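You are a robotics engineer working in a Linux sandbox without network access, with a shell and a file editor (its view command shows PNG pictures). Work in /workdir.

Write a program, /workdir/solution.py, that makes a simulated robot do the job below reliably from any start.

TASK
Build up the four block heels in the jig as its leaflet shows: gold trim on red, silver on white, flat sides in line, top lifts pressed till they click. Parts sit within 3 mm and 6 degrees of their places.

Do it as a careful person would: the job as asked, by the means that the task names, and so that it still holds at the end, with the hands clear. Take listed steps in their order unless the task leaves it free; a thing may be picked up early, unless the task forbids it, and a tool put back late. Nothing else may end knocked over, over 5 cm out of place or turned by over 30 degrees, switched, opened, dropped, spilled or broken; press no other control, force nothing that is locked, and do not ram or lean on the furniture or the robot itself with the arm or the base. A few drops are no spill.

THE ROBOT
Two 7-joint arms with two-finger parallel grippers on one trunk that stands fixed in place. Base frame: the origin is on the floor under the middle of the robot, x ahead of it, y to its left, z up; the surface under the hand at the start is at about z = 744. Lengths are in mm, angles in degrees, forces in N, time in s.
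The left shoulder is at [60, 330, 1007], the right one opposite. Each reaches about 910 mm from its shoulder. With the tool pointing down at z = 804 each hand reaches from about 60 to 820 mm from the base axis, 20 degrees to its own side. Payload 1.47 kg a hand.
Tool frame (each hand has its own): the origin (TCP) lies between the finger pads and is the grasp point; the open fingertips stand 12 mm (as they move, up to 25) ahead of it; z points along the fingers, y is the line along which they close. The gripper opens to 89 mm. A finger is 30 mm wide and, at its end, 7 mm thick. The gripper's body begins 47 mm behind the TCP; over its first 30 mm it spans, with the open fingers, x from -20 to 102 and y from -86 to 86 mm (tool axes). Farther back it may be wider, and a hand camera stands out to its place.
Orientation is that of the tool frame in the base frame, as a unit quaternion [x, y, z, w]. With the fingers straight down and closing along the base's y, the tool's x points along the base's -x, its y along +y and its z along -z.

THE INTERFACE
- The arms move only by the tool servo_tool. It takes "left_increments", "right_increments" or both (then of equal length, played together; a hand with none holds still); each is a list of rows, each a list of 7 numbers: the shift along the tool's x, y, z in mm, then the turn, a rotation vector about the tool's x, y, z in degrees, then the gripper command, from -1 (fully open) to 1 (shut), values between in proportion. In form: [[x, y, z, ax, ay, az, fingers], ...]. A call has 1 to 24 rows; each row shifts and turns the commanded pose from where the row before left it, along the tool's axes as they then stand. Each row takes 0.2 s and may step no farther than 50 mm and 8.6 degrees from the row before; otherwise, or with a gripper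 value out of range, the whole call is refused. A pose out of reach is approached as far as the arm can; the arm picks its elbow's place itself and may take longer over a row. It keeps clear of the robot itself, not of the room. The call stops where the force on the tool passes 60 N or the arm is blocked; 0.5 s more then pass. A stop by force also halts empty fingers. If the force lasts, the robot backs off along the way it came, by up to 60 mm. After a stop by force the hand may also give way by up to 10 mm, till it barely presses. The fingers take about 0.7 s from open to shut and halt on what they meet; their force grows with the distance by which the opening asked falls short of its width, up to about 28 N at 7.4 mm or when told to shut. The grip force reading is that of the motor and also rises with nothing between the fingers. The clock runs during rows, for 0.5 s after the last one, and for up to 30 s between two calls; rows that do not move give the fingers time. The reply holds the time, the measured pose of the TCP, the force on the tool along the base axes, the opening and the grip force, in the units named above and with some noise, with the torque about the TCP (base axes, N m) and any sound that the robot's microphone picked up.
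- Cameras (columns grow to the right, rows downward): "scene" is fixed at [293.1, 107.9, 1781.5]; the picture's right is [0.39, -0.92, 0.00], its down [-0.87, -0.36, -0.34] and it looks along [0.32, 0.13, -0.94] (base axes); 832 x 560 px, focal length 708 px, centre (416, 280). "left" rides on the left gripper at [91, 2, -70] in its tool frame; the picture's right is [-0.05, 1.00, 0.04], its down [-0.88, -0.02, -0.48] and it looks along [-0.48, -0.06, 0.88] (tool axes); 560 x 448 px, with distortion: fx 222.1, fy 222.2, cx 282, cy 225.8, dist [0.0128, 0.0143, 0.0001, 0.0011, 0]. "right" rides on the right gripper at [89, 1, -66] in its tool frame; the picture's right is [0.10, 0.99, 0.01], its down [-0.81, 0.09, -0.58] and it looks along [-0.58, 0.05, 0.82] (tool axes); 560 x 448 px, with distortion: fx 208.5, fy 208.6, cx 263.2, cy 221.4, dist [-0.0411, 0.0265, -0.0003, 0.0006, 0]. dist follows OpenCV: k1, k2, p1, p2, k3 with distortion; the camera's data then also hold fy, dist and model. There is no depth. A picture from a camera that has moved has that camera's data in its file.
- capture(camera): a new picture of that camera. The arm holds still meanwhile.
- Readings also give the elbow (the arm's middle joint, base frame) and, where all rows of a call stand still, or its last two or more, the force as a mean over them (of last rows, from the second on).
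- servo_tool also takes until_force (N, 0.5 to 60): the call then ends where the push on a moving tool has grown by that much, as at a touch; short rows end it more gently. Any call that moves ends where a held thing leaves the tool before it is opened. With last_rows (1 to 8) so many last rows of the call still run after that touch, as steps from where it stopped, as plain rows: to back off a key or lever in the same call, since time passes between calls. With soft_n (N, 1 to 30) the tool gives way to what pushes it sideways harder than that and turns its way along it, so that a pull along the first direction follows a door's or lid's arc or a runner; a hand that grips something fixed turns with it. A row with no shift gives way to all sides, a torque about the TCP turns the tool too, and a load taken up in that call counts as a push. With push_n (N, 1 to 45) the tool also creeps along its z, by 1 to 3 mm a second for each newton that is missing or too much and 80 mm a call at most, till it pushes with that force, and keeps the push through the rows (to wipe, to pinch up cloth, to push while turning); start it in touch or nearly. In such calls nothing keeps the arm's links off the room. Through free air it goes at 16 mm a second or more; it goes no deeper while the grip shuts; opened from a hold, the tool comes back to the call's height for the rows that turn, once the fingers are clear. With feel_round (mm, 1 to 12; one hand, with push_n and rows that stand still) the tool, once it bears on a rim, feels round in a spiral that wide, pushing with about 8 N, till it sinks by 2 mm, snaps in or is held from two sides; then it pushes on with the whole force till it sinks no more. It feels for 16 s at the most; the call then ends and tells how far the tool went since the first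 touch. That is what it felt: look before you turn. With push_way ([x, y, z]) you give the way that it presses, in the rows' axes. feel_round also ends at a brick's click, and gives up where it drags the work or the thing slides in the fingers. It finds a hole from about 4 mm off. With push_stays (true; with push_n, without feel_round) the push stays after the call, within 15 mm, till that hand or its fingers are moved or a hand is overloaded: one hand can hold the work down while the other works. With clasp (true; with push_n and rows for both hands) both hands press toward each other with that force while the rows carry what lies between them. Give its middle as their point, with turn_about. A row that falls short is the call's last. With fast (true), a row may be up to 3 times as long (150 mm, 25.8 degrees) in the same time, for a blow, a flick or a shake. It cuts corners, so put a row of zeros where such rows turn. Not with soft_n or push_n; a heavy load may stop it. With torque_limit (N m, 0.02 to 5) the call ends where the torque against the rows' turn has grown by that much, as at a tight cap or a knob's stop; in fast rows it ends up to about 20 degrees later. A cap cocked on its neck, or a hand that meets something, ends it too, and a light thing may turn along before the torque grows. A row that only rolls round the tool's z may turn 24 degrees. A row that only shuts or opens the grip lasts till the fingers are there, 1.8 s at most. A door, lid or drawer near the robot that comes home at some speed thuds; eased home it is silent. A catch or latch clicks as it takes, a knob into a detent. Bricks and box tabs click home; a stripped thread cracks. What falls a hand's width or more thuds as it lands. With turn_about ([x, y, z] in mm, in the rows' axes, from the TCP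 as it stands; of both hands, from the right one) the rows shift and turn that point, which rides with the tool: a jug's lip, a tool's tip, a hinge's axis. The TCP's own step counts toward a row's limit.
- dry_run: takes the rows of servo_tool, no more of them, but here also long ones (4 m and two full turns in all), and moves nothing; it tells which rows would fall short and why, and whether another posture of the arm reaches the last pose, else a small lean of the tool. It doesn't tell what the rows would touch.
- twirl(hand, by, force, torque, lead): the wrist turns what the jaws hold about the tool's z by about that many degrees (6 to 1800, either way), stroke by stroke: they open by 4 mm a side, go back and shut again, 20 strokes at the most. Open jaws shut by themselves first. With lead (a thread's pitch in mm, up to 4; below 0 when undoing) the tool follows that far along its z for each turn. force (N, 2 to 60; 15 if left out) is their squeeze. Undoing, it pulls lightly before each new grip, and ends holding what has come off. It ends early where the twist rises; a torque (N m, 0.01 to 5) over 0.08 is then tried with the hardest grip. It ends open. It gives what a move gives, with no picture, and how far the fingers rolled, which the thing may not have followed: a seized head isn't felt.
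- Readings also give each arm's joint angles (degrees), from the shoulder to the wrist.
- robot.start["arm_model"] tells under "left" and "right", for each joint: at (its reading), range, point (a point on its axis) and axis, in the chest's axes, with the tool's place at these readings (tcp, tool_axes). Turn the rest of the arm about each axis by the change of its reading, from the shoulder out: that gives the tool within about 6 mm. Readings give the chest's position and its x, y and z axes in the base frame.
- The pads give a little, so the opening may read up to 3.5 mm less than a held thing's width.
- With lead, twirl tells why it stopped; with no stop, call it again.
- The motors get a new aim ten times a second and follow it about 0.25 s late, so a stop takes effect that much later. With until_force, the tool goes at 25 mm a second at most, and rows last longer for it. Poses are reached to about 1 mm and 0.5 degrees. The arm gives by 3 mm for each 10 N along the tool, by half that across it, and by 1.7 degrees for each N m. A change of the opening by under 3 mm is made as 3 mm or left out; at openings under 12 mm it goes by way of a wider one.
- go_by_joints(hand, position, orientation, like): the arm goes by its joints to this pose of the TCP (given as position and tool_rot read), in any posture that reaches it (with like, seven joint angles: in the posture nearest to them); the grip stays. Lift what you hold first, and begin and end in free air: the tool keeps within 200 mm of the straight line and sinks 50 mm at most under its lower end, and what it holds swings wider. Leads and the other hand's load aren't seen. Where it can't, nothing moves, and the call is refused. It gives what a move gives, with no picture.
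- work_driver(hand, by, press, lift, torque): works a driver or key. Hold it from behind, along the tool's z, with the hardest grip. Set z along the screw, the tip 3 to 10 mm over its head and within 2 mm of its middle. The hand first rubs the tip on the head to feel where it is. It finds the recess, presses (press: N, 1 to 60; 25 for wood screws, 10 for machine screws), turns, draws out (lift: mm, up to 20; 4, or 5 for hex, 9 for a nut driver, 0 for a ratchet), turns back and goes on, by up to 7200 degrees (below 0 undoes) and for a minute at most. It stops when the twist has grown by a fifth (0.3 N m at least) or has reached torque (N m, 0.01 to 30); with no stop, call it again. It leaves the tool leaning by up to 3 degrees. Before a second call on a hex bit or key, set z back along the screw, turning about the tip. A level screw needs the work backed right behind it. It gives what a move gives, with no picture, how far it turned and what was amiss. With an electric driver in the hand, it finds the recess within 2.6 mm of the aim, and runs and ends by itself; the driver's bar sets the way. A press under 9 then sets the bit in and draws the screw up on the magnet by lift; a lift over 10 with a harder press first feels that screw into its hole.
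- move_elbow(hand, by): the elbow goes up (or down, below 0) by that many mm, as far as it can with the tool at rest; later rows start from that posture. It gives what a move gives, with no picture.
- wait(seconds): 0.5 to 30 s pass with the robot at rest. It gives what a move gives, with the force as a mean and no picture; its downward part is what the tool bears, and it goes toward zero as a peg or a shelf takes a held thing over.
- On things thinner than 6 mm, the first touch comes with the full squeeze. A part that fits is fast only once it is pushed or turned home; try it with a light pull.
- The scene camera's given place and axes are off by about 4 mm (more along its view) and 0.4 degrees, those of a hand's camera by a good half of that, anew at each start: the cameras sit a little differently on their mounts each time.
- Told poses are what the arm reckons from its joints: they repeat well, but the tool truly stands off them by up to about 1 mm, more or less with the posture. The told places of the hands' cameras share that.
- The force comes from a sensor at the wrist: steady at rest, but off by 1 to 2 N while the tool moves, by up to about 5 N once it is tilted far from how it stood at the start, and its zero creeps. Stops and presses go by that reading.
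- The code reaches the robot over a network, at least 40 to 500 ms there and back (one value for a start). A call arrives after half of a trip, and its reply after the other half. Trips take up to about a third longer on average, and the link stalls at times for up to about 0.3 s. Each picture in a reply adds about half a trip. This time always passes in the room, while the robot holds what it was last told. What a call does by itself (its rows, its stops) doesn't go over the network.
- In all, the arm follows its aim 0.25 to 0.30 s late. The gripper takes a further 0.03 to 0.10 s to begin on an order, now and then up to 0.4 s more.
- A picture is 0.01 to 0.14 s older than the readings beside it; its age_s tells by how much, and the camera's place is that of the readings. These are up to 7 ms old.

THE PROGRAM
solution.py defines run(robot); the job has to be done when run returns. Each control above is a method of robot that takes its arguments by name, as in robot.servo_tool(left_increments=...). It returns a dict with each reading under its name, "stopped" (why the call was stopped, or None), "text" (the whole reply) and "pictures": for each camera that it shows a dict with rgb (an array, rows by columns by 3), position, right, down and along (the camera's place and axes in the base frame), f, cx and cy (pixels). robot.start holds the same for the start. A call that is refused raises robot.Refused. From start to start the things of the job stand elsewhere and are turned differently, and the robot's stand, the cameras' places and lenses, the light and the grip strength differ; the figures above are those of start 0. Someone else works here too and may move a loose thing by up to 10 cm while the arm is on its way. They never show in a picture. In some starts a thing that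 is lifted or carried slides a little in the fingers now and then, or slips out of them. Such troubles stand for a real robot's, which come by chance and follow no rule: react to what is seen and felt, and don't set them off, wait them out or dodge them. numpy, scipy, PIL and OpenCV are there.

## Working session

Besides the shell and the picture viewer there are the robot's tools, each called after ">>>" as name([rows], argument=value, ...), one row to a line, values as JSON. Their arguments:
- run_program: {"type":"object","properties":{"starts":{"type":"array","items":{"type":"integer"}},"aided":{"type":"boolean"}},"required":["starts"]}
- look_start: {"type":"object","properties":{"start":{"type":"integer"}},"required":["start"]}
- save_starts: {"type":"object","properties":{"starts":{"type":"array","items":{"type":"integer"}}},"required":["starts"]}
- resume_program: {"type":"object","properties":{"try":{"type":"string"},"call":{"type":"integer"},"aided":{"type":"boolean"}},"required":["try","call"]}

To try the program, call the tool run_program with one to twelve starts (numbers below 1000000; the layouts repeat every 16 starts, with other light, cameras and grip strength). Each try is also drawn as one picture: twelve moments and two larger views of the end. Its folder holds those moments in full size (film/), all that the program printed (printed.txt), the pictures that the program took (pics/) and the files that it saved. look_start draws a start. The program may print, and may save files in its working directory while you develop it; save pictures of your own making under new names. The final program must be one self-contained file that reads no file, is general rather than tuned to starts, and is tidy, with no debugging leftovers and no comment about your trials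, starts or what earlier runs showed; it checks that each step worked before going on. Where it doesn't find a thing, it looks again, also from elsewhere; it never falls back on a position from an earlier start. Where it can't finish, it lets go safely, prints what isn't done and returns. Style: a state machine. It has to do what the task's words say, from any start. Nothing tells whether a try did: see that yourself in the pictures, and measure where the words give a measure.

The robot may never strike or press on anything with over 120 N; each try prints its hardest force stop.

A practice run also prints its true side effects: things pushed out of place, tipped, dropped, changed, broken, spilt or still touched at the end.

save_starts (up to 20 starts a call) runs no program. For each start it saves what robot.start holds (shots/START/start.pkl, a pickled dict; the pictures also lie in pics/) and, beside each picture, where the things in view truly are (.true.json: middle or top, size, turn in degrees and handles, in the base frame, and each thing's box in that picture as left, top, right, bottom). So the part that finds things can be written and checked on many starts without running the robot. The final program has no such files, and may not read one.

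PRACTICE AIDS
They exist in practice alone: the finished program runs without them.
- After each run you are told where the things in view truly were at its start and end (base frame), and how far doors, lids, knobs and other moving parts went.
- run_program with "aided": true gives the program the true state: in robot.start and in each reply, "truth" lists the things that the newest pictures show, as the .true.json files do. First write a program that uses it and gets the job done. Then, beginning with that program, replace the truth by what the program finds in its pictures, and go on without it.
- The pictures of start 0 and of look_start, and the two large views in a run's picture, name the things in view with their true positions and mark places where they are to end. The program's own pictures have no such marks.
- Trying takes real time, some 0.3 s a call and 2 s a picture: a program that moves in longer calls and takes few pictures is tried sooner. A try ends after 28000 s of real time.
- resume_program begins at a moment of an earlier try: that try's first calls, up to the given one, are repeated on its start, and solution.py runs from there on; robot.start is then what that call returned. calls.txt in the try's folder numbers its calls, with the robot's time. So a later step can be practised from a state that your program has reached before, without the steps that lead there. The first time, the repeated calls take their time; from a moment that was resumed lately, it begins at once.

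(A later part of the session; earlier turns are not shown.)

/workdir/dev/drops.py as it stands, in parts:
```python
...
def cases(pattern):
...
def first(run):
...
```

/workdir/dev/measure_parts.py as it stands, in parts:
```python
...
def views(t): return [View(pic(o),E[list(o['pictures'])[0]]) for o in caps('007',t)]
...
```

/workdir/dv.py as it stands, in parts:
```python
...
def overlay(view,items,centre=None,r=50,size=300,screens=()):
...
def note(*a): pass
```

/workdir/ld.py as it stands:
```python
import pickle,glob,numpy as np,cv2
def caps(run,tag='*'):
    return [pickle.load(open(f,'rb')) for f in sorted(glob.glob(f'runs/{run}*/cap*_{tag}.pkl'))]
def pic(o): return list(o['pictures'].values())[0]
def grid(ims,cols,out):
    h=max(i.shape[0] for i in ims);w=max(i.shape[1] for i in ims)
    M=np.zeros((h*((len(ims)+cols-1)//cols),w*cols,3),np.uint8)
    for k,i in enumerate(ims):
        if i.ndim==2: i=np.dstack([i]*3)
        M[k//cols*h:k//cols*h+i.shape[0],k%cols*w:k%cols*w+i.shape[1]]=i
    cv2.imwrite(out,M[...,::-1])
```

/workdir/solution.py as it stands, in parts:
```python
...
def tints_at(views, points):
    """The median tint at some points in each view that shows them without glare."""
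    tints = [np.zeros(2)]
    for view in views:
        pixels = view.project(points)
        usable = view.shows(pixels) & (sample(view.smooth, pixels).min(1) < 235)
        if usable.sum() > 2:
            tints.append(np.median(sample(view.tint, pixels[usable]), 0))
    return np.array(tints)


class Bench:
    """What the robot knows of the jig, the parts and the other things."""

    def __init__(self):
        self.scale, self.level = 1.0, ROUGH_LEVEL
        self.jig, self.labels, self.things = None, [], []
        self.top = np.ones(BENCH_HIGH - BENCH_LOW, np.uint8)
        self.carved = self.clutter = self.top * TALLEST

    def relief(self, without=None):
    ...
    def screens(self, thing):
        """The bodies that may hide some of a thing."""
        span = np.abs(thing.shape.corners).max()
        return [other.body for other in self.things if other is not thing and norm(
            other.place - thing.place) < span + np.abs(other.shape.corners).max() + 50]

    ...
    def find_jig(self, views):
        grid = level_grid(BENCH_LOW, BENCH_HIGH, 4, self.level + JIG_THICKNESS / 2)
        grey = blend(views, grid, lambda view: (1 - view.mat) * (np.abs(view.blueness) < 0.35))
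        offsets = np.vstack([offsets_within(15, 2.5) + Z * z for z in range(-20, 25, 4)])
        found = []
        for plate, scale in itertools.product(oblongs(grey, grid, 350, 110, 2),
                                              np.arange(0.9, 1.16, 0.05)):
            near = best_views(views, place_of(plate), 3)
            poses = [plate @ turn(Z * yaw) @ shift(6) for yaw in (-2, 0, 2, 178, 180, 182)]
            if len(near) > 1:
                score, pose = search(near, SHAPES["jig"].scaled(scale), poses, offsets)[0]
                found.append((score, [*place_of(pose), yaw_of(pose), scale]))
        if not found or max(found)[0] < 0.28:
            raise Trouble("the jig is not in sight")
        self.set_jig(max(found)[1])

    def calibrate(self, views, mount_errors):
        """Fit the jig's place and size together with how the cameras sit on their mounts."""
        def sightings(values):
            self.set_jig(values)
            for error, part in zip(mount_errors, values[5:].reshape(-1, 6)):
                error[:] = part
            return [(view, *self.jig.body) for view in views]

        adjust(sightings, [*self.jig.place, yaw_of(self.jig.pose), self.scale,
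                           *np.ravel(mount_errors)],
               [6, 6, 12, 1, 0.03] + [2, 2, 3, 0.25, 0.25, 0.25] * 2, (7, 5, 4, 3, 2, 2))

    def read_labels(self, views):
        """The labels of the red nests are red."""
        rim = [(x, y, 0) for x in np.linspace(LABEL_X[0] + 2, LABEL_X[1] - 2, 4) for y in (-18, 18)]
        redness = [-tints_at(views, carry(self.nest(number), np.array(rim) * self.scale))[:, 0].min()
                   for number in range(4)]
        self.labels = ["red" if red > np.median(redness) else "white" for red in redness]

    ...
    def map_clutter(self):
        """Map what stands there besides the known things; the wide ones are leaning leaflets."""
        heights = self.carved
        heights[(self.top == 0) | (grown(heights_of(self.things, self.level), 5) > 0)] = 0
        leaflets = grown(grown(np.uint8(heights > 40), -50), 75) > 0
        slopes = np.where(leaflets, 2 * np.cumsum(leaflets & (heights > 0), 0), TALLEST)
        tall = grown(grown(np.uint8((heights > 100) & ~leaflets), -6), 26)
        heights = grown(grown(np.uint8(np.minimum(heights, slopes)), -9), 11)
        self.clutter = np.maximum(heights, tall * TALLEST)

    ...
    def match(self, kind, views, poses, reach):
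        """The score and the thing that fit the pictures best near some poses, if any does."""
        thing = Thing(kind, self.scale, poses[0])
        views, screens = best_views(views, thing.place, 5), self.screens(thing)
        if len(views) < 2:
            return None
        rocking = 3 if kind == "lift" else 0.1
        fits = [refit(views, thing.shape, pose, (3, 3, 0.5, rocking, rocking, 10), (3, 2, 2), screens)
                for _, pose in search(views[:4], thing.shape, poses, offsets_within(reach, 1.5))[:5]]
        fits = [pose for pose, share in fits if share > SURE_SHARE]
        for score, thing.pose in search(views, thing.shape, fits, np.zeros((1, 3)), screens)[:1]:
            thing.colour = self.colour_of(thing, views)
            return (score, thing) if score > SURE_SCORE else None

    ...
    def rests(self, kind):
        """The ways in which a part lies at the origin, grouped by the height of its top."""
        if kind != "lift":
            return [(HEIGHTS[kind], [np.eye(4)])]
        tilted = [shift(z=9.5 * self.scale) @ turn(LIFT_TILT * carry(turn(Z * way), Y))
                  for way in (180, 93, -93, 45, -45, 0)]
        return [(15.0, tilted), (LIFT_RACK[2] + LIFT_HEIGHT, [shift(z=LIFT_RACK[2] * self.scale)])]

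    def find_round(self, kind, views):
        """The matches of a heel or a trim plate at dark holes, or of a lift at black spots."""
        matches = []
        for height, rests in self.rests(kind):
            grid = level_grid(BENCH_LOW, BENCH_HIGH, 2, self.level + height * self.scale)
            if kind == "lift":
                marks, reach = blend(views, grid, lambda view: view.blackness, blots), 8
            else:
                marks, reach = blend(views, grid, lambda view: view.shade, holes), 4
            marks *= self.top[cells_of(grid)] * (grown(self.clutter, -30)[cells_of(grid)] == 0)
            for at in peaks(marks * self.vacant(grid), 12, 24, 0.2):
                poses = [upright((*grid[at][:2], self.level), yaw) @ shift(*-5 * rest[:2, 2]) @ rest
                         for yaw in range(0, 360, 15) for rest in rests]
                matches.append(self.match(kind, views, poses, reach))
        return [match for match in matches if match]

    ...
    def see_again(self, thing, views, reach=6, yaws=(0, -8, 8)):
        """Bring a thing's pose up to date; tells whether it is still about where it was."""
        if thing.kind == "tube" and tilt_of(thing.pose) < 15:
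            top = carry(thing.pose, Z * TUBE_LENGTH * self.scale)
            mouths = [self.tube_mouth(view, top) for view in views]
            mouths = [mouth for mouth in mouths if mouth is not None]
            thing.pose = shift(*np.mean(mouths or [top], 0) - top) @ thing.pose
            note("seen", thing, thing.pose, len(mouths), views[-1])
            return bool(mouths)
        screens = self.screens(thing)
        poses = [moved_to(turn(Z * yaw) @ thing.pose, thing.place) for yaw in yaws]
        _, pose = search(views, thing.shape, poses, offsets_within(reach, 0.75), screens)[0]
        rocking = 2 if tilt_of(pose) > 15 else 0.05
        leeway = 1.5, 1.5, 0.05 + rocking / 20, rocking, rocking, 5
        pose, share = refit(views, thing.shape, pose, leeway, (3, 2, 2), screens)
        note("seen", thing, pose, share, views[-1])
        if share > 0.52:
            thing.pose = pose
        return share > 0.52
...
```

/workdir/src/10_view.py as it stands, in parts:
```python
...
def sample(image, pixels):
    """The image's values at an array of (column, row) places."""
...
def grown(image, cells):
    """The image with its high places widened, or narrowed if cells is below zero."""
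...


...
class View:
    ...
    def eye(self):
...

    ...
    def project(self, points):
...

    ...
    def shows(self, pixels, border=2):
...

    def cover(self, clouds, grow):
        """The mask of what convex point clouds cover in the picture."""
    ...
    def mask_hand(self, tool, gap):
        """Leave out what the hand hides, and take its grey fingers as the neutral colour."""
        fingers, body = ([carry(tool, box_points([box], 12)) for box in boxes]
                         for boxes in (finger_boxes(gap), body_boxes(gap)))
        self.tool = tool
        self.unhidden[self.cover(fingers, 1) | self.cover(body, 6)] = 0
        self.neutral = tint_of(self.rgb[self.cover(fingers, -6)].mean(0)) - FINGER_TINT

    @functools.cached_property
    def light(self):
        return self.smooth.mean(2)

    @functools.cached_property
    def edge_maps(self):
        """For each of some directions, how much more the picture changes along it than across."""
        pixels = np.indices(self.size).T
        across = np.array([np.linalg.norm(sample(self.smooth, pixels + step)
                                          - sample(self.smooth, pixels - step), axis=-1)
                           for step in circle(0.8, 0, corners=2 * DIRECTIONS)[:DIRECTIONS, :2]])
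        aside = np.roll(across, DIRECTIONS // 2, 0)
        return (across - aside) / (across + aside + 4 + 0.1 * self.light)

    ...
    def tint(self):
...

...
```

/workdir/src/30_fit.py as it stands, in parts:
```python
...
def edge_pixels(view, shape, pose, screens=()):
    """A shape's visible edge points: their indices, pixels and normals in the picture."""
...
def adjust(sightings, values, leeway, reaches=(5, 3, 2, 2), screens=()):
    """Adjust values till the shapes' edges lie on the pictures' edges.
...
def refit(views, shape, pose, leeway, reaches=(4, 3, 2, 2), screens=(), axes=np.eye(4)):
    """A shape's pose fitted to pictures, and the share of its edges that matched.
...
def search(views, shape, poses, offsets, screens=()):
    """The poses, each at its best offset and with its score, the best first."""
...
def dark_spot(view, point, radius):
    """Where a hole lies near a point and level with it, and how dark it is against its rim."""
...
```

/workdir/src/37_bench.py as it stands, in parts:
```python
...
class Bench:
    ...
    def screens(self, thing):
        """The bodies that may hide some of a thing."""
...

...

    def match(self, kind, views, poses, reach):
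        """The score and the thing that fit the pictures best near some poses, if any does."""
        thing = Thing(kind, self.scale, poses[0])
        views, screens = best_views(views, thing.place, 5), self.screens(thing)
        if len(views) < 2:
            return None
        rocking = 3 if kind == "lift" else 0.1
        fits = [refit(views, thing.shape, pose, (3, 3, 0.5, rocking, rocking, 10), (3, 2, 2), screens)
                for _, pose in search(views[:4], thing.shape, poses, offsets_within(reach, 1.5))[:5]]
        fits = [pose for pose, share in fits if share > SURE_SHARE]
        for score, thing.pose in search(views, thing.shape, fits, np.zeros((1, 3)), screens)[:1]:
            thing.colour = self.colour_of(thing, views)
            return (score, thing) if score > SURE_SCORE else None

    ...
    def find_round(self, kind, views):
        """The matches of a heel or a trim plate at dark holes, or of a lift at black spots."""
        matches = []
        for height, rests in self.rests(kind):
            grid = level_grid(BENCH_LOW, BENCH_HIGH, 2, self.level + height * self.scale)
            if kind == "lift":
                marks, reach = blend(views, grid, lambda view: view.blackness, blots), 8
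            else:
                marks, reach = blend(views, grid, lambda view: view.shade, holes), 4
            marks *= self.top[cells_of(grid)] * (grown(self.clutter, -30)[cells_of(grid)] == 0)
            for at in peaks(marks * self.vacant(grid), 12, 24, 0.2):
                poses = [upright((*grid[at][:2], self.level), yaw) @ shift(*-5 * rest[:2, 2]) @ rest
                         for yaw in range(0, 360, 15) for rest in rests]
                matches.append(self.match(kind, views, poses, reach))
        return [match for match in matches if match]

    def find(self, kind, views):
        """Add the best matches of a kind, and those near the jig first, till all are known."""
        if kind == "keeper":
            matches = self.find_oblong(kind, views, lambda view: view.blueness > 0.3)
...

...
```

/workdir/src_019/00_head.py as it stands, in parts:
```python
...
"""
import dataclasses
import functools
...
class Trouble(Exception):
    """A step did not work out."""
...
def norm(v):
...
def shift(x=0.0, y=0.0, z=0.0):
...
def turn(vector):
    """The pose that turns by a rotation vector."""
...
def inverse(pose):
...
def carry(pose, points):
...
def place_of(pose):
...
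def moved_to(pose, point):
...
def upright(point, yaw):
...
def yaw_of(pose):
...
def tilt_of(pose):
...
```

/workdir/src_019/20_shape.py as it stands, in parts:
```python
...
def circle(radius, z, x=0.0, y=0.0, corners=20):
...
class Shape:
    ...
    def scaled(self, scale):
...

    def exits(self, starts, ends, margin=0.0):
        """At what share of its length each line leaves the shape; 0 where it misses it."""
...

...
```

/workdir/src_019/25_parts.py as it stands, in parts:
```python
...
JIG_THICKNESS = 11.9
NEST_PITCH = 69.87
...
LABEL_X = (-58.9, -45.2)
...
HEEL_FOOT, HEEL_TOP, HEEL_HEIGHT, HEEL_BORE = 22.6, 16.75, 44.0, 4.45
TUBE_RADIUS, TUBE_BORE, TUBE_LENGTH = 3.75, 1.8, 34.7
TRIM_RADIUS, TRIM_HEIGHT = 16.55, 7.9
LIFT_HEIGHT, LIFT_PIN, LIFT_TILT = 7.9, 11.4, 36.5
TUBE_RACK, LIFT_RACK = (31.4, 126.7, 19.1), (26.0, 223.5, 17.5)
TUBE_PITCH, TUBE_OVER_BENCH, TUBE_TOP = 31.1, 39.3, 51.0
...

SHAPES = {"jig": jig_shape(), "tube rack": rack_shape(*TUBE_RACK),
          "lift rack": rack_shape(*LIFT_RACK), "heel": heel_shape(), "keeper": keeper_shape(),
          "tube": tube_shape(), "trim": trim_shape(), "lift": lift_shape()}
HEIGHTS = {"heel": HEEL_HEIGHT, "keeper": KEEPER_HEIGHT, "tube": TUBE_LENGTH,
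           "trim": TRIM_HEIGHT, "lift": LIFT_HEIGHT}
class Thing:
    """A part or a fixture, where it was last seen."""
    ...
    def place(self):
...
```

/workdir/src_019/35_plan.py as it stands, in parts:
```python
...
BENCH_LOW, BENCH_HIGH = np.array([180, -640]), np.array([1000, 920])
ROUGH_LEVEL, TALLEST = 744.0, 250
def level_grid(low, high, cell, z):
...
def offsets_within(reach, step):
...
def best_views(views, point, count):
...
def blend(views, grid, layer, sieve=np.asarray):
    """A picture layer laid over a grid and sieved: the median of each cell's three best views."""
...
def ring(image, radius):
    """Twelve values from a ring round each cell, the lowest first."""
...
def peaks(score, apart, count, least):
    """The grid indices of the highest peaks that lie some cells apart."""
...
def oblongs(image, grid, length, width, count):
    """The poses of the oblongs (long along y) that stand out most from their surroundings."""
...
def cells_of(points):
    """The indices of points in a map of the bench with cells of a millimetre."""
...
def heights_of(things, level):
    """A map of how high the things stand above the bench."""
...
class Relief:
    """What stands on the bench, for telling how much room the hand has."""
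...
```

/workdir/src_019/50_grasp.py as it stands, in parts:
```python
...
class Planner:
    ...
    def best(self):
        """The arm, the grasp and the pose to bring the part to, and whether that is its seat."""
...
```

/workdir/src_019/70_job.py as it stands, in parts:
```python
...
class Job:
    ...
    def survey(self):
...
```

View /workdir/v/a.png

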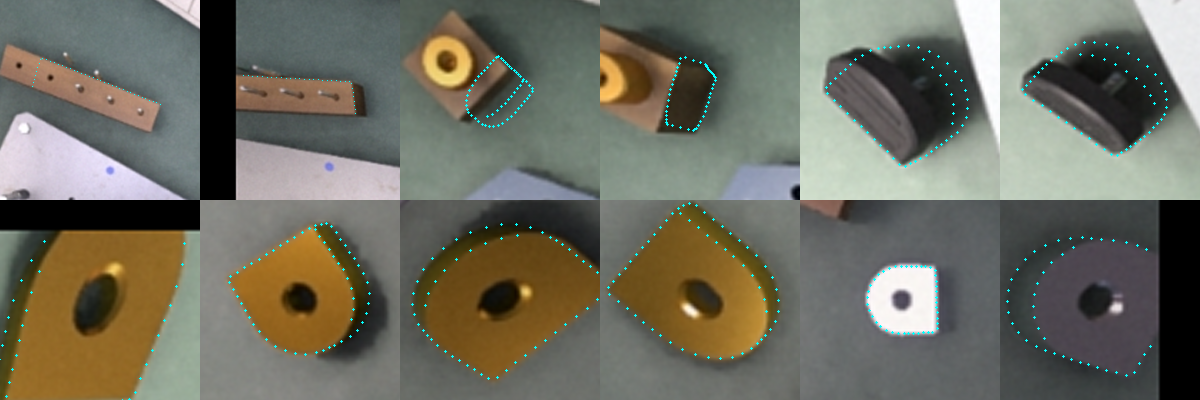

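```bash
cd /workdir && python3 - <<'EOF'
p='src/37_bench.py'; s=open(p).read()
s=s.replace("view.blackness, blots), 8","view.blackness, blots), 12")
s=s.replace('''    def match(self, kind, views, poses, reach):''','''    def match(self, kind, views, poses, reach, askew=False):''')
s=s.replace('''        rocking = 3 if kind == "lift" else 0.1
        fits = [refit(views, thing.shape, pose, (3, 3, 0.5, rocking, rocking, 10), (3, 2, 2), screens)
                for _, pose in search(views[:4], thing.shape, poses, offsets_within(reach, 1.5))[:5]]
''','''        rocking = 8 if askew else 3 if kind == "lift" else 0.1
        leeway = 3, 3, 2 if askew else 0.5, rocking, rocking, 10
        guesses = search(views[:4], thing.shape, poses, offsets_within(reach, 1.5))
        fits = [refit(views, thing.shape, pose, leeway, (3, 2, 2), screens)
                for _, pose in guesses[:25 if askew else 5]]
''')
s=s.replace('''    def find(self, kind, views):''','''    def oddities(self, views):
        """A map of the edges that no known thing accounts for, with cells of 4 mm."""
        @functools.cache
        def odd_edges(view):
            bodies = [carry(thing.pose, body) for thing in self.things[1:] for body in thing.shape.bodies]
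            odd = np.float32((view.edge_maps.max(0) > 0.42) & ~view.cover(bodies, 3))
            for pixel in edge_pixels(view, *self.jig.body)[1]:
                cv2.circle(odd, np.round(pixel).astype(int), 4, 0, -1)
            return cv2.GaussianBlur(odd, (0, 0), 3)

        grids = [level_grid(BENCH_LOW, BENCH_HIGH, 4, self.level + z) for z in (6, 20, 34, 48)]
        maps = [blend(views, grid, odd_edges, lambda odd: cv2.blur(odd, (3, 3))) for grid in grids]
        return cv2.blur(np.float32(np.max(maps, 0)), (3, 3)) * self.top[cells_of(grids[0])]

    def find_fallen(self, kind, views, spot):
        """The match of a part that lies anyhow on whatever there is round a spot."""
        heights = heights_of(self.things, self.level)[cells_of(spot + offsets_within(18, 1))]
        floors = [floor for floor, area in zip(*np.unique(heights, return_counts=True)) if area > 120]
        tilts = {"heel": range(0, 181, 18), "lift": range(72, 181, 18)}.get(kind, range(0, 91, 18))
        ways, spins = (range(0, 360, 10), [0]) if kind == "tube" else (range(0, 360, 20), range(0, 360, 90))
        corners, poses = SHAPES[kind].corners * self.scale, []
        for floor, way, tilt, spin in itertools.product(floors, ways, tilts, spins):
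            pose = (turn(Z * way) @ turn(Y * tilt) @ turn(Z * spin)
                    @ shift(z=-HEIGHTS[kind] * self.scale / 2))
            poses.append(shift(*spot[:2], self.level + floor - carry(pose, corners)[:, 2].min()) @ pose)
        return self.match(kind, views, poses, 15, askew=True)

    def find(self, kind, views):''')
open(p,'w').write(s)
EOF
cat > dev/oddtest.py <<'EOF'
from dev.drops import *
usual={}; ims=[]
for run,tag,kind,b,vs,p,T in cases(sys.argv[1]):
    if run not in usual: b0,v0=first(run); usual[run]=b0.oddities(v0)
    if not T or norm((T[0]['centre']-p)[:2])>100 or T[0]['centre'][2]-b.level>40: continue
    t0=time.time(); raw=b.oddities(vs); odd=raw-0.8*usual[run]; grid=level_grid(BENCH_LOW,BENCH_HIGH,4,b.level)
    d=np.linalg.norm((grid-p)[...,:2],axis=2); w=np.float32(odd/(1+(d/80)**2))
    pk=peaks(w,6,6,0.01); ds=[round(norm((grid[a]-T[0]['centre'])[:2])) for a in pk]
    print(run[9:],tag,ds,[round(float(w[a]),2) for a in pk],f'{time.time()-t0:.1f}s')
    c=(p[:2]-BENCH_LOW)/4; im=cv2.getRectSubPix(np.float32(odd),(60,60),(c[1],c[0])); im=cv2.cvtColor(cv2.resize((im*600).clip(0,255).astype(np.uint8),None,fx=2,fy=2),cv2.COLOR_GRAY2BGR)
    q=(np.array(T[0]['centre'][:2])-p[:2])/2+60; cv2.circle(im,(int(q[1]),int(q[0])),10,(0,0,255),1); ims.append(im)
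ims+=[ims[0]*0]*(-len(ims)%9)
cv2.imwrite('v/a.png',np.vstack([np.hstack(ims[i:i+9]) for i in range(0,len(ims),9)]))
EOF
python3 -m dev.oddtest 020; python3 -m dev.findtest 017_start1
```

```text
11 tube1 [10, 14, 50, 38, 78, 173] [0.55, 0.42, 0.27, 0.22, 0.19, 0.14] 0.6s
11 tube2 [3, 77, 83, 92, 105, 108] [0.46, 0.4, 0.25, 0.23, 0.23, 0.22] 0.6s
11 tube3 [1, 40, 77, 71, 77, 95] [0.44, 0.35, 0.32, 0.26, 0.25, 0.23] 0.6s
11 tube4 [3, 34, 70, 91, 71, 76] [0.43, 0.35, 0.3, 0.28, 0.27, 0.26] 0.6s
11 trim1 [18, 7, 21, 121, 174, 25] [0.55, 0.37, 0.27, 0.13, 0.12, 0.12] 0.6s
11 trim3 [3, 27, 195, 144, 165, 35] [0.31, 0.25, 0.14, 0.14, 0.12, 0.11] 0.6s
11 lift2 [42, 21, 40, 17, 18, 66] [0.42, 0.38, 0.36, 0.24, 0.15, 0.15] 0.6s
11 lift4 [17, 62, 74, 15, 96, 35] [0.42, 0.31, 0.29, 0.25, 0.24, 0.24] 0.6s
5 tube1 [42, 51, 4, 64, 68, 92] [0.3, 0.27, 0.27, 0.24, 0.23, 0.18] 0.6s
5 tube2 [7, 27, 123, 33, 18, 52] [0.37, 0.18, 0.15, 0.14, 0.14, 0.1] 0.6s
5 trim1 [1, 24, 83, 27, 128, 166] [0.44, 0.24, 0.22, 0.2, 0.17, 0.16] 0.6s
5 trim2 [4, 92, 69, 109, 141, 167] [0.6, 0.25, 0.19, 0.19, 0.18, 0.17] 0.6s
5 trim4 [2, 22, 179, 147, 162, 200] [0.52, 0.16, 0.12, 0.11, 0.11, 0.1] 0.6s
6 tube1 [3, 82, 84, 93, 101, 77] [0.4, 0.3, 0.25, 0.24, 0.17, 0.16] 0.6s
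6 tube2 [5, 33, 30, 48, 79, 58] [0.44, 0.4, 0.35, 0.23, 0.2, 0.18] 0.6s
6 tube4 [2, 27, 52, 28, 47, 79] [0.42, 0.32, 0.26, 0.22, 0.2, 0.19] 0.6s
6 trim1 [1, 25, 26, 122, 26, 153] [0.45, 0.32, 0.23, 0.19, 0.13, 0.12] 0.6s
6 trim3 [20, 4, 24, 23, 75, 136] [0.59, 0.41, 0.29, 0.26, 0.16, 0.16] 0.6s
6 trim4 [2, 26, 24, 66, 23, 28] [0.52, 0.26, 0.26, 0.22, 0.18, 0.17] 0.6s
6 lift3 [30, 6, 158, 136, 134, 159] [0.3, 0.28, 0.26, 0.18, 0.18, 0.16] 0.6s
1  | tube r 1 .56/.99 F .35/.69 | lift r 1 .60/.96 F .43/.72 | keeper 1 .62/.97 F .43/.66 | heel 4 .39/.81 F .28/.51 | trim 3 .42/.78 F .46/.80 | lift 3 .46/.91 F .49/.94 37s
```

View /workdir/v/a.png

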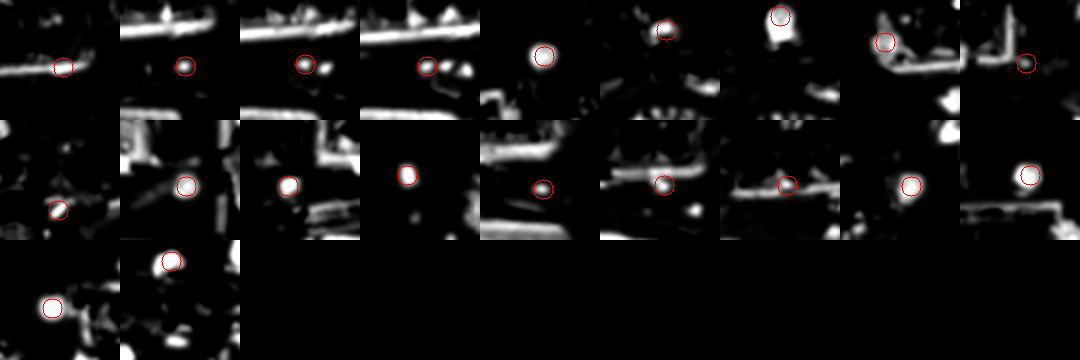

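```bash
cd /workdir; python3 - <<'EOF'
p='src/37_bench.py'; s=open(p).read()
s=s.replace("cv2.blur(np.float32(np.max(maps, 0)), (3, 3))","cv2.GaussianBlur(np.max(maps, 0), (0, 0), 1.8)")
open(p,'w').write(s)
EOF
cat > dev/oddtest.py <<'EOF'
import dv
from dev.drops import *
usual={}; ims=[]; dv.SURE_SCORE=0.2; dv.SURE_SHARE=0.5
for run,tag,kind,b,vs,p,T in [c for a in sys.argv[2:] for c in cases(a)]:
    if run not in usual: b0,v0=first(run); usual[run]=b0.oddities(v0)
    if not T or norm((T[0]['centre']-p)[:2])>100 or T[0]['centre'][2]-b.level>40: continue
    t0=time.time(); raw=b.oddities(vs); odd=raw-0.8*usual[run]; grid=level_grid(BENCH_LOW,BENCH_HIGH,4,b.level)
    d=np.linalg.norm((grid-p)[...,:2],axis=2); w=np.float32(odd/(1+(d/80)**2)); out=[]; best=None
    for a in peaks(w,6,4,0.01):
        m=b.find_fallen(kind,vs,grid[a])
        if m:
            th=m[1]; c=carry(th.pose,th.shape.bodies[0].mean(0)); sh=refit(vs,th.shape,th.pose,(.01,)*6,(2,),b.screens(th))[1]
            out.append(f"d{norm(c-T[0]['centre']):.0f} t{tilt_of(th.pose):.0f} {m[0]:.2f}/{sh:.2f}")
            if not best or m[0]>best[0]: best=m
    print(run[9:],tag,T[0]['tilt'],out,f'{time.time()-t0:.0f}s',flush=True)
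    if best: ims.append(overlay(vs[1],[best[1].body],carry(best[1].pose,best[1].shape.bodies[0].mean(0)),35,120))
    for v in vs: v.__dict__.pop('edge_maps',0)
cv2.imwrite(f'v/{sys.argv[1]}.png',np.hstack(ims+[ims[0]*0]*(12-len(ims)))[...,::-1])
EOF
(python3 -m dev.oddtest a1 020_start11 > v/f1.txt 2>&1 & python3 -m dev.oddtest a2 020_start5 020_start6 > v/f2.txt 2>&1; wait); cat v/f1.txt v/f2.txt; python3 -c "
import cv2,numpy as np; cv2.imwrite('v/a.png',np.vstack([cv2.imread(f'v/a{k}.png') for k in(1,2)]))"
```

```text
11 tube1 0 ['d1 t1 0.32/0.73', 'd1 t1 0.32/0.72'] 7s
11 tube2 0 ['d84 t1 0.32/0.72', 'd1 t1 0.31/0.78', 'd84 t0 0.32/0.71'] 7s
11 tube3 0 ['d1 t1 0.31/0.79', 'd90 t0 0.34/0.71', 'd43 t0 0.35/0.84'] 6s
11 tube4 0 ['d1 t1 0.31/0.81', 'd39 t1 0.34/0.84'] 6s
11 trim1 0 ['d7 t2 0.52/0.79', 'd7 t3 0.52/0.79', 'd10 t9 0.37/0.57'] 7s
11 trim3 150 ['d8 t29 0.37/0.84', 'd34 t96 0.23/0.63', 'd223 t0 0.46/0.77', 'd130 t72 0.24/0.51'] 11s
11 lift2 180 ['d38 t153 0.28/0.66', 'd9 t178 0.51/0.96', 'd38 t152 0.39/0.90', 'd9 t178 0.51/0.95'] 7s
11 lift4 148 ['d9 t147 0.46/0.84', 'd35 t165 0.26/0.52', 'd9 t147 0.46/0.85'] 11s
5 tube1 0 ['d52 t97 0.35/0.71', 'd52 t97 0.34/0.70', 'd59 t76 0.26/0.66', 'd5 t18 0.33/0.70'] 7s
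5 tube2 90 ['d3 t91 0.28/0.55', 'd133 t97 0.26/0.85'] 6s
5 trim1 0 ['d7 t0 0.58/0.84', 'd141 t71 0.31/0.53'] 7s
5 trim2 90 ['d6 t90 0.39/0.95', 'd96 t76 0.25/0.53', 'd137 t56 0.33/0.46', 'd103 t76 0.22/0.49'] 8s
5 trim4 90 ['d7 t90 0.32/0.76', 'd192 t90 0.46/0.98'] 6s
6 tube1 0 ['d0 t1 0.26/0.66'] 6s
6 tube2 0 ['d1 t0 0.33/0.75'] 6s
6 tube4 0 ['d1 t1 0.38/0.70'] 7s
6 trim1 0 ['d7 t4 0.58/0.86', 'd11 t12 0.34/0.58'] 7s
6 trim3 0 ['d8 t2 0.52/0.81', 'd8 t1 0.52/0.85'] 6s
6 trim4 0 ['d7 t1 0.59/0.81', 'd7 t1 0.60/0.80'] 6s
6 lift3 180 ['d9 t176 0.52/0.84', 'd9 t178 0.53/0.88'] 6s
```

View /workdir/v/a.png

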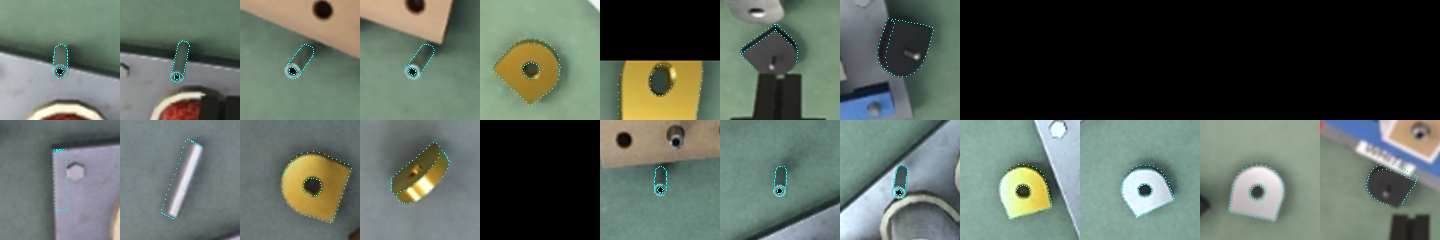

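```bash
cd /workdir && cat > src/37_bench.py <<'EOF'


# ------------------------------------------------------ what is on the bench

SURE_SCORE, SURE_SHARE, SEEN_SHARE = 0.34, 0.64, 0.52
COUNTS = {"tube rack": 1, "lift rack": 1, "keeper": 1, "heel": 4, "tube": 4, "trim": 4, "lift": 4}
TRIM_FOR = {"red": "gold", "white": "silver"}
FALLEN_TILTS = {"heel": ((0, HEEL_SIDE_TILT, 180), range(18, 180, 18)),
                "tube": ((0, 90), (65, 78, 102, 115)),
                "trim": ((0, 90), range(18, 91, 18)),
                "lift": ((90, 180), range(72, 180, 18))}


def clarity(kind):
    """How clearly a kind of part shows its edges; the tubes mirror what is round them."""
    return 0.72 if kind == "tube" else 1.0


def tints_at(views, points):
    """The median tint at some points in each view that shows them without glare."""
    tints = [np.zeros(2)]
    for view in views:
        pixels = view.project(points)
        usable = view.shows(pixels) & (sample(view.smooth, pixels).min(1) < 235)
        if usable.sum() > 2:
            tints.append(np.median(sample(view.tint, pixels[usable]), 0))
    return np.array(tints)


class Bench:
    """What the robot knows of the jig, the parts and the other things."""

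    def __init__(self):
        self.scale, self.level = 1.0, ROUGH_LEVEL
        self.jig, self.labels, self.things = None, [], []
        self.top = np.ones(BENCH_HIGH - BENCH_LOW, np.uint8)
        self.carved = self.clutter = self.top * TALLEST
        self.usual_oddities = 0.0

    def all_of(self, kind):
        return [thing for thing in self.things if thing.kind == kind]

    def lacks(self, kind):
        return len(self.all_of(kind)) < COUNTS[kind]

    def relief(self, without=None):
        things = [thing for thing in self.things if thing is not without]
        return Relief(np.maximum(self.clutter, heights_of(things, self.level)), self.level)

    def screens(self, thing):
        """The bodies that may hide some of a thing."""
        span = np.abs(thing.shape.corners).max()
        return [other.body for other in self.things if other is not thing and norm(
            other.place - thing.place) < span + np.abs(other.shape.corners).max() + 50]

    def overlaps(self, thing):
        """Whether a thing would reach well into a known one."""
        edges = thing.shape.edges[:, 0]
        core = carry(thing.pose, (edges + edges.mean(0)) / 2)
        return any(shape.holds(carry(inverse(pose), core)).mean() > 0.1
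                   for shape, pose in self.screens(thing))

    def nest(self, number):
        return self.jig.pose @ shift(y=(1.5 - number) * NEST_PITCH * self.scale)

    # The jig.

    def set_jig(self, values):
        self.scale, self.level = values[4], values[2] - JIG_THICKNESS * values[4]
        self.jig = Thing("jig", self.scale, upright(values[:3], values[3]))
        self.things = [self.jig]

    def find_jig(self, views):
        grid = level_grid(BENCH_LOW, BENCH_HIGH, 4, self.level + JIG_THICKNESS / 2)
        grey = blend(views, grid, lambda view: (1 - view.mat) * (np.abs(view.blueness) < 0.35))
        offsets = np.vstack([offsets_within(15, 2.5) + Z * z for z in range(-20, 25, 4)])
        found = []
        for plate, scale in itertools.product(oblongs(grey, grid, 350, 110, 2),
                                              np.arange(0.9, 1.16, 0.05)):
            near = best_views(views, place_of(plate), 3)
            poses = [plate @ turn(Z * yaw) @ shift(6) for yaw in (-2, 0, 2, 178, 180, 182)]
            if len(near) > 1:
                score, pose = search(near, SHAPES["jig"].scaled(scale), poses, offsets)[0]
                found.append((score, [*place_of(pose), yaw_of(pose), scale]))
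        if not found or max(found)[0] < 0.28:
            raise Trouble("the jig is not in sight")
        self.set_jig(max(found)[1])

    def calibrate(self, views, mount_errors):
        """Fit the jig's place and size together with how the cameras sit on their mounts."""
        def sightings(values):
            self.set_jig(values)
            for error, part in zip(mount_errors, values[5:].reshape(-1, 6)):
                error[:] = part
            return [(view, *self.jig.body) for view in views]

        adjust(sightings, [*self.jig.place, yaw_of(self.jig.pose), self.scale,
                           *np.ravel(mount_errors)],
               [6, 6, 12, 1, 0.03] + [2, 2, 3, 0.25, 0.25, 0.25] * 2, (7, 5, 4, 3, 2, 2))

    def read_labels(self, views):
        """The labels of the red nests are red."""
        rim = self.scale * np.array([(x, y, 0) for y in (-18, 18)
                                     for x in np.linspace(LABEL_X[0] + 2, LABEL_X[1] - 2, 4)])
        redness = [-tints_at(views, carry(self.nest(k), rim))[:, 0].min() for k in range(4)]
        self.labels = ["red" if red > np.median(redness) else "white" for red in redness]

    # The other things.

    def carve(self, views):
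        """Map the bench top and how high things may stand: it is free where the mat shows."""
        grid = level_grid(BENCH_LOW + 1.5, BENCH_HIGH, 4, self.level)
        heights = np.full(grid.shape[:2], TALLEST, np.uint8)
        for height in (0, 1, 6, 12, 18, 25, 32, 40, 50, 60, 75, 90, 110, 130, 150, 175, 200):
            points, shown, bare = grid[heights == TALLEST] + Z * height, 0, 0
            for view in views:
                pixels = view.project(points)
                shown = shown + view.shows(pixels)
                bare = bare + (view.shows(pixels) & (sample(view.mat, pixels) > 0.5))
            free = (bare > 1) | ((bare > 0) & (shown < 4) & (height > 0))
            heights[heights == TALLEST] = np.where(free, height, TALLEST)
        self.carved = np.kron(heights, np.ones((4, 4), np.uint8))
        mat = cv2.findNonZero(grown(np.uint8(self.carved == 0), -10))
        if mat is None:
            raise Trouble("the bench is not in sight")
        self.top = cv2.fillConvexPoly(np.zeros_like(self.carved), cv2.convexHull(mat), 1)
        self.map_clutter()

    def map_clutter(self):
        """Map what stands there besides the known things; the wide ones are leaning leaflets."""
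        heights = self.carved
        heights[(self.top == 0) | (grown(heights_of(self.things, self.level), 5) > 0)] = 0
        leaflets = grown(grown(np.uint8(heights > 40), -50), 75) > 0
        slopes = np.where(leaflets, 2 * np.cumsum(leaflets & (heights > 0), 0), TALLEST)
        tall = grown(grown(np.uint8((heights > 100) & ~leaflets), -6), 26)
        heights = grown(grown(np.uint8(np.minimum(heights, slopes)), -9), 11)
        self.clutter = np.maximum(heights, tall * TALLEST)

    def oddities(self, views):
        """A map of the edges that no known thing accounts for, with cells of 4 mm."""
        bodies = [carry(thing.pose, body) for thing in self.things[1:]
                  for body in thing.shape.bodies]

        @functools.cache
        def odd_edges(view):
            odd = np.float32((view.edge_maps.max(0) > 0.42) & ~view.cover(bodies, 3))
            for pixel in edge_pixels(view, *self.jig.body)[1]:
                cv2.circle(odd, np.round(pixel).astype(int), 4, 0, -1)
            return cv2.GaussianBlur(odd, (0, 0), 3)

        grids = [level_grid(BENCH_LOW, BENCH_HIGH, 4, self.level + z) for z in (6, 20, 34, 48)]
        maps = [blend(views, grid, odd_edges, lambda odd: cv2.blur(odd, (3, 3))) for grid in grids]
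        odd = cv2.GaussianBlur(np.max(maps, 0), (0, 0), 1.8)
        return np.maximum(odd - 0.5 * ring(odd, 10)[-2], 0) * self.top[cells_of(grids[0])]

    def odd_spots(self, views, point, span):
        """The places round a point where most has changed since the first survey."""
        grid = level_grid(BENCH_LOW, BENCH_HIGH, 4, self.level)
        nearness = 1 / (1 + ((grid - point)[..., :2] ** 2).sum(2) / span ** 2)
        change = np.float32((self.oddities(views) - 0.8 * self.usual_oddities) * nearness)
        return [grid[at] for at in peaks(change, 5 + span / 60, 5, 0.03)]

    # The parts.

    def match(self, kind, views, poses, reach, askew=False):
        """The score and the thing that fit the pictures best near some poses, if any does."""
        thing = Thing(kind, self.scale, poses[0])
        views, screens = best_views(views, thing.place, 5), self.screens(thing)
        if len(views) < 2:
            return None
        rocking = 8 if askew else 3 if kind == "lift" else 0.1
        leeway = 3, 3, 2 if askew else 0.5, rocking, rocking, 10
        guesses = search(views[:4], thing.shape, poses, offsets_within(reach, 1.5))
        fits = [refit(views, thing.shape, pose, leeway, (3, 2, 2), screens)
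                for _, pose in guesses[:25 if askew else 6]]
        fits = [pose for pose, share in fits if share > SURE_SHARE * clarity(kind)]
        for score, pose in search(views, thing.shape, fits, np.zeros((1, 3)), screens):
            thing.pose = pose
            if score > SURE_SCORE * clarity(kind) - 0.04 * askew and not self.overlaps(thing):
                thing.colour = self.colour_of(thing, views)
                return score - 0.04 * askew, thing
        return None

    def colour_of(self, thing, views):
        if thing.kind == "heel":
            flank = carry(thing.pose, circle(HEEL_TOP * self.scale, HEEL_HEIGHT / 4))
            note("hue", thing.kind, tints_at(views, flank)[:, 0].min())
            return "red" if tints_at(views, flank)[:, 0].min() < -0.45 else "white"
        if thing.kind == "trim":
            face = carry(thing.pose, circle(11, TRIM_HEIGHT - 1) * self.scale)
            note("hue", thing.kind, tints_at(views, face)[:, 1].max())
            return "gold" if tints_at(views, face)[:, 1].max() > 0.25 else "silver"
        return None

    def match_oblongs(self, kind, views, layer, fallen=False):
        """The matches of a long thing among the oblongs of its colour."""
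        width, length, height = np.ptp(SHAPES[kind].corners, axis=0) * self.scale
        grid = level_grid(BENCH_LOW, BENCH_HIGH, 4, self.level + height)
        image = blend(views, grid, lambda view: np.float32(layer(view))) * self.top[cells_of(grid)]
        for top in oblongs(image, grid, length, width, 3):
            poses = [top @ upright(-Z * height, yaw) for yaw in range(-2, 3)]
            yield self.match(kind, views, poses, 8)
            if fallen:
                props = [shift(z=z) @ turn(X * pitch + Y * roll) for z, pitch, roll
                         in itertools.product(range(6, 36, 6), range(-6, 7, 2), (0, 25, -25))]
                yield self.match(kind, views, [a @ b for a in poses for b in props], 8, askew=True)

    def rests(self, kind):
        """The ways in which a part lies at the origin, grouped by the height of its top."""
        if kind != "lift":
            return [(HEIGHTS[kind], [np.eye(4)])]
        tilted = [shift(z=9.5 * self.scale) @ turn(LIFT_TILT * carry(turn(Z * way), Y))
                  for way in (180, 93, -93, 45, -45, 0)]
        racked = shift(z=LIFT_RACK[2] * self.scale)
        overturned = shift(z=LIFT_HEIGHT * self.scale) @ turn(180 * X)
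        return [(15.0, tilted), (LIFT_RACK[2] + LIFT_HEIGHT, [racked]), (LIFT_HEIGHT, [overturned])]

    def match_rounds(self, kind, views):
        """The matches of a heel or a trim plate at dark holes, or of a lift at black spots."""
        parts = [thing for thing in self.things if thing.kind in HEIGHTS]
        taken = grown(heights_of(parts, self.level), 5) | grown(self.clutter, -30)
        for height, rests in self.rests(kind):
            grid = level_grid(BENCH_LOW, BENCH_HIGH, 2, self.level + height * self.scale)
            if kind == "lift":
                marks, reach = blend(views, grid, lambda view: view.blackness, blots), 12
            else:
                marks, reach = blend(views, grid, lambda view: view.shade, holes), 4
            for at in peaks(marks * (self.top * (taken == 0))[cells_of(grid)], 12, 24, 0.2):
                poses = [upright((*grid[at][:2], self.level), yaw) @ shift(*-5 * rest[:2, 2]) @ rest
                         for yaw in range(0, 360, 15) for rest in rests]
                yield self.match(kind, views, poses, reach)

    def match_fallen(self, kind, views, spot):
        """The matches of a part that rests or leans anyhow on whatever there is round a spot."""
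        heights = heights_of(self.things, self.level)[cells_of(spot + offsets_within(18, 1))]
        floors = self.level + np.flatnonzero(np.bincount(heights) > 120)
        ways = range(90, 270, 10) if kind == "tube" else range(0, 360, 20)
        spins = [0] if kind == "tube" else range(0, 360, 90)
        shape = SHAPES[kind].scaled(self.scale)
        for floor, askew in itertools.product(floors, (False, True)):
            rests = [shape.grounded(turn(Y * tilt) @ turn(Z * spin))
                     for tilt in FALLEN_TILTS[kind][askew] for spin in spins]
            poses = [upright((*spot[:2], floor), way) @ rest for way in ways for rest in rests]
            yield self.match(kind, views, poses, 15, askew)

    def racked_tubes(self):
        """The tubes as they stand in a full rack."""
        feet = [self.scale * np.array([0, hole * TUBE_PITCH, TUBE_OVER_BENCH - TUBE_LENGTH])
                for hole in np.arange(-1.5, 2)]
        return [Thing("tube", self.scale, rack.pose @ shift(*foot))
                for rack in self.all_of("tube rack") for foot in feet]

    def tube_mouth(self, view, point):
        """Where the top of an upright tube is seen from near by at a point; None if it is not."""
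        spot, contrast = dark_spot(view, point, (TUBE_BORE + 0.3) * self.scale)
        return spot if contrast > 0.3 and norm(view.eye - point) < view.focal[0] else None

    def find(self, kind, views, spots=()):
        """Add the best matches of a kind till all are known; at the spots one may have fallen."""
        if not self.lacks(kind):
            return
        if kind == "keeper":
            matches = self.match_oblongs(kind, views, lambda view: view.blueness > 0.3, bool(spots))
        elif "rack" in kind:
            matches = self.match_oblongs(kind, views, lambda view: view.wood)
        elif kind == "tube":
            matches = [(1, tube) for tube in self.racked_tubes()
                       if not self.overlaps_kin(tube) and self.see_again(tube, views)]
        else:
            matches = self.match_rounds(kind, views)
        ranked = [(score - norm(thing.place - self.jig.place) / 3000, thing)
                  for score, thing in filter(None, matches)]
        for rank, spot in enumerate(spots if kind in FALLEN_TILTS else ()):
            ranked += [(score - norm(thing.place - self.jig.place) / 3000 - 0.02 * (rank + 1), thing)
                       for score, thing in filter(None, self.match_fallen(kind, views, spot))]
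        for _, thing in sorted(ranked, key=lambda match: -match[0]):
            if self.lacks(kind) and not self.overlaps_kin(thing):
                self.things.append(thing)
        if kind == "tube rack":
            self.things += self.racked_tubes()
        self.map_clutter()

    def overlaps_kin(self, thing):
        """Whether one of its kind is known at a thing's place."""
        width = np.ptp(thing.shape.corners[:, 0])
        return any(norm((other.place - thing.place)[:2]) < 0.7 * width
                   for other in self.all_of(thing.kind))

    def see_again(self, thing, views, reach=6, yaws=(0, -8, 8)):
        """Bring a thing's pose up to date; tells whether it is still about where it was."""
        if thing.kind == "tube" and tilt_of(thing.pose) < 15:
            top = carry(thing.pose, Z * TUBE_LENGTH * self.scale)
            mouths = [self.tube_mouth(view, top) for view in best_views(views, top, 3)]
            mouths = [mouth for mouth in mouths if mouth is not None]
            thing.pose = shift(*np.mean(mouths or [top], 0) - top) @ thing.pose
            note("seen", thing, thing.pose, len(mouths), views[-1])
            return bool(mouths)
        screens, offsets = self.screens(thing), offsets_within(reach, 0.75)
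        ends = carry(thing.pose, thing.shape.bodies[0])
        if not any(view.shows(view.project(ends), 12).any() for view in views):
            offsets = np.outer(np.arange(-reach, reach + 0.1, 0.75), thing.pose[:3, 0])
        poses = [moved_to(turn(Z * yaw) @ thing.pose, thing.place) for yaw in yaws]
        _, pose = search(views, thing.shape, poses, offsets, screens)[0]
        rocking = 2 if 15 < tilt_of(pose) < 60 else 0.05
        leeway = 1.5, 1.5, 0.05 + rocking / 20, rocking, rocking, 5
        pose, share = refit(views, thing.shape, pose, leeway, (3, 2, 2), screens)
        note("seen", thing, pose, share, views[-1])
        if share < SEEN_SHARE * clarity(thing.kind):
            return False
        thing.pose = pose
        return True
EOF
python3 - <<'EOF'
p='src/10_view.py'; s=open(p).read()
s=s.replace('''    @functools.cached_property
    def mat_colour(self):''','''    @functools.cached_property
    def wood(self):
        return (self.blueness < -0.3) & (np.abs(self.tint[..., 0] + 0.36) < 0.24)

    @functools.cached_property
    def mat_colour(self):''')
open(p,'w').write(s)
p='src/20_shape.py'; s=open(p).read()
s=s.replace('''    def exits(self, starts''','''    def grounded(self, pose):
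        """The pose, turned as the given one, in which the shape touches down at the origin."""
        corners = carry(pose, self.corners)
        low, high = corners.min(0), corners.max(0)
        return shift(*-(low + high)[:2] / 2, -low[2]) @ pose

    def holds(self, points):
        return np.any([(points @ planes[:, :3].T + planes[:, 3]).max(1) < 0
                       for planes in self.planes], 0)

    def exits(self, starts''')
s='\n\n'+s.rstrip()+'\n'
open(p,'w').write(s)
p='src/25_parts.py'; s=open(p).read()
s=s.replace("TUBE_RADIUS, TUBE_BORE, TUBE_LENGTH =","HEEL_SIDE_TILT = 97.9\nTUBE_RADIUS, TUBE_BORE, TUBE_LENGTH =").replace("\n\n\n\n\n","\n\n\n")
open(p,'w').write('\n\n'+s)
p='src/15_hand.py'; s=open(p).read(); open(p,'w').write('\n\n'+s.replace("\n\n\n\n\n","\n\n\n"))
p='src/30_fit.py'; s=open(p).read(); open(p,'w').write('\n\n'+s)
p='src/40_arm.py'; s=open(p).read(); open(p,'w').write('\n\n'+s.rstrip()+'\n')
p='src/00_head.py'; s=open(p).read(); open(p,'w').write(s.replace("import dataclasses","import contextlib\nimport dataclasses"))
EOF
```

```text
(no output)
```

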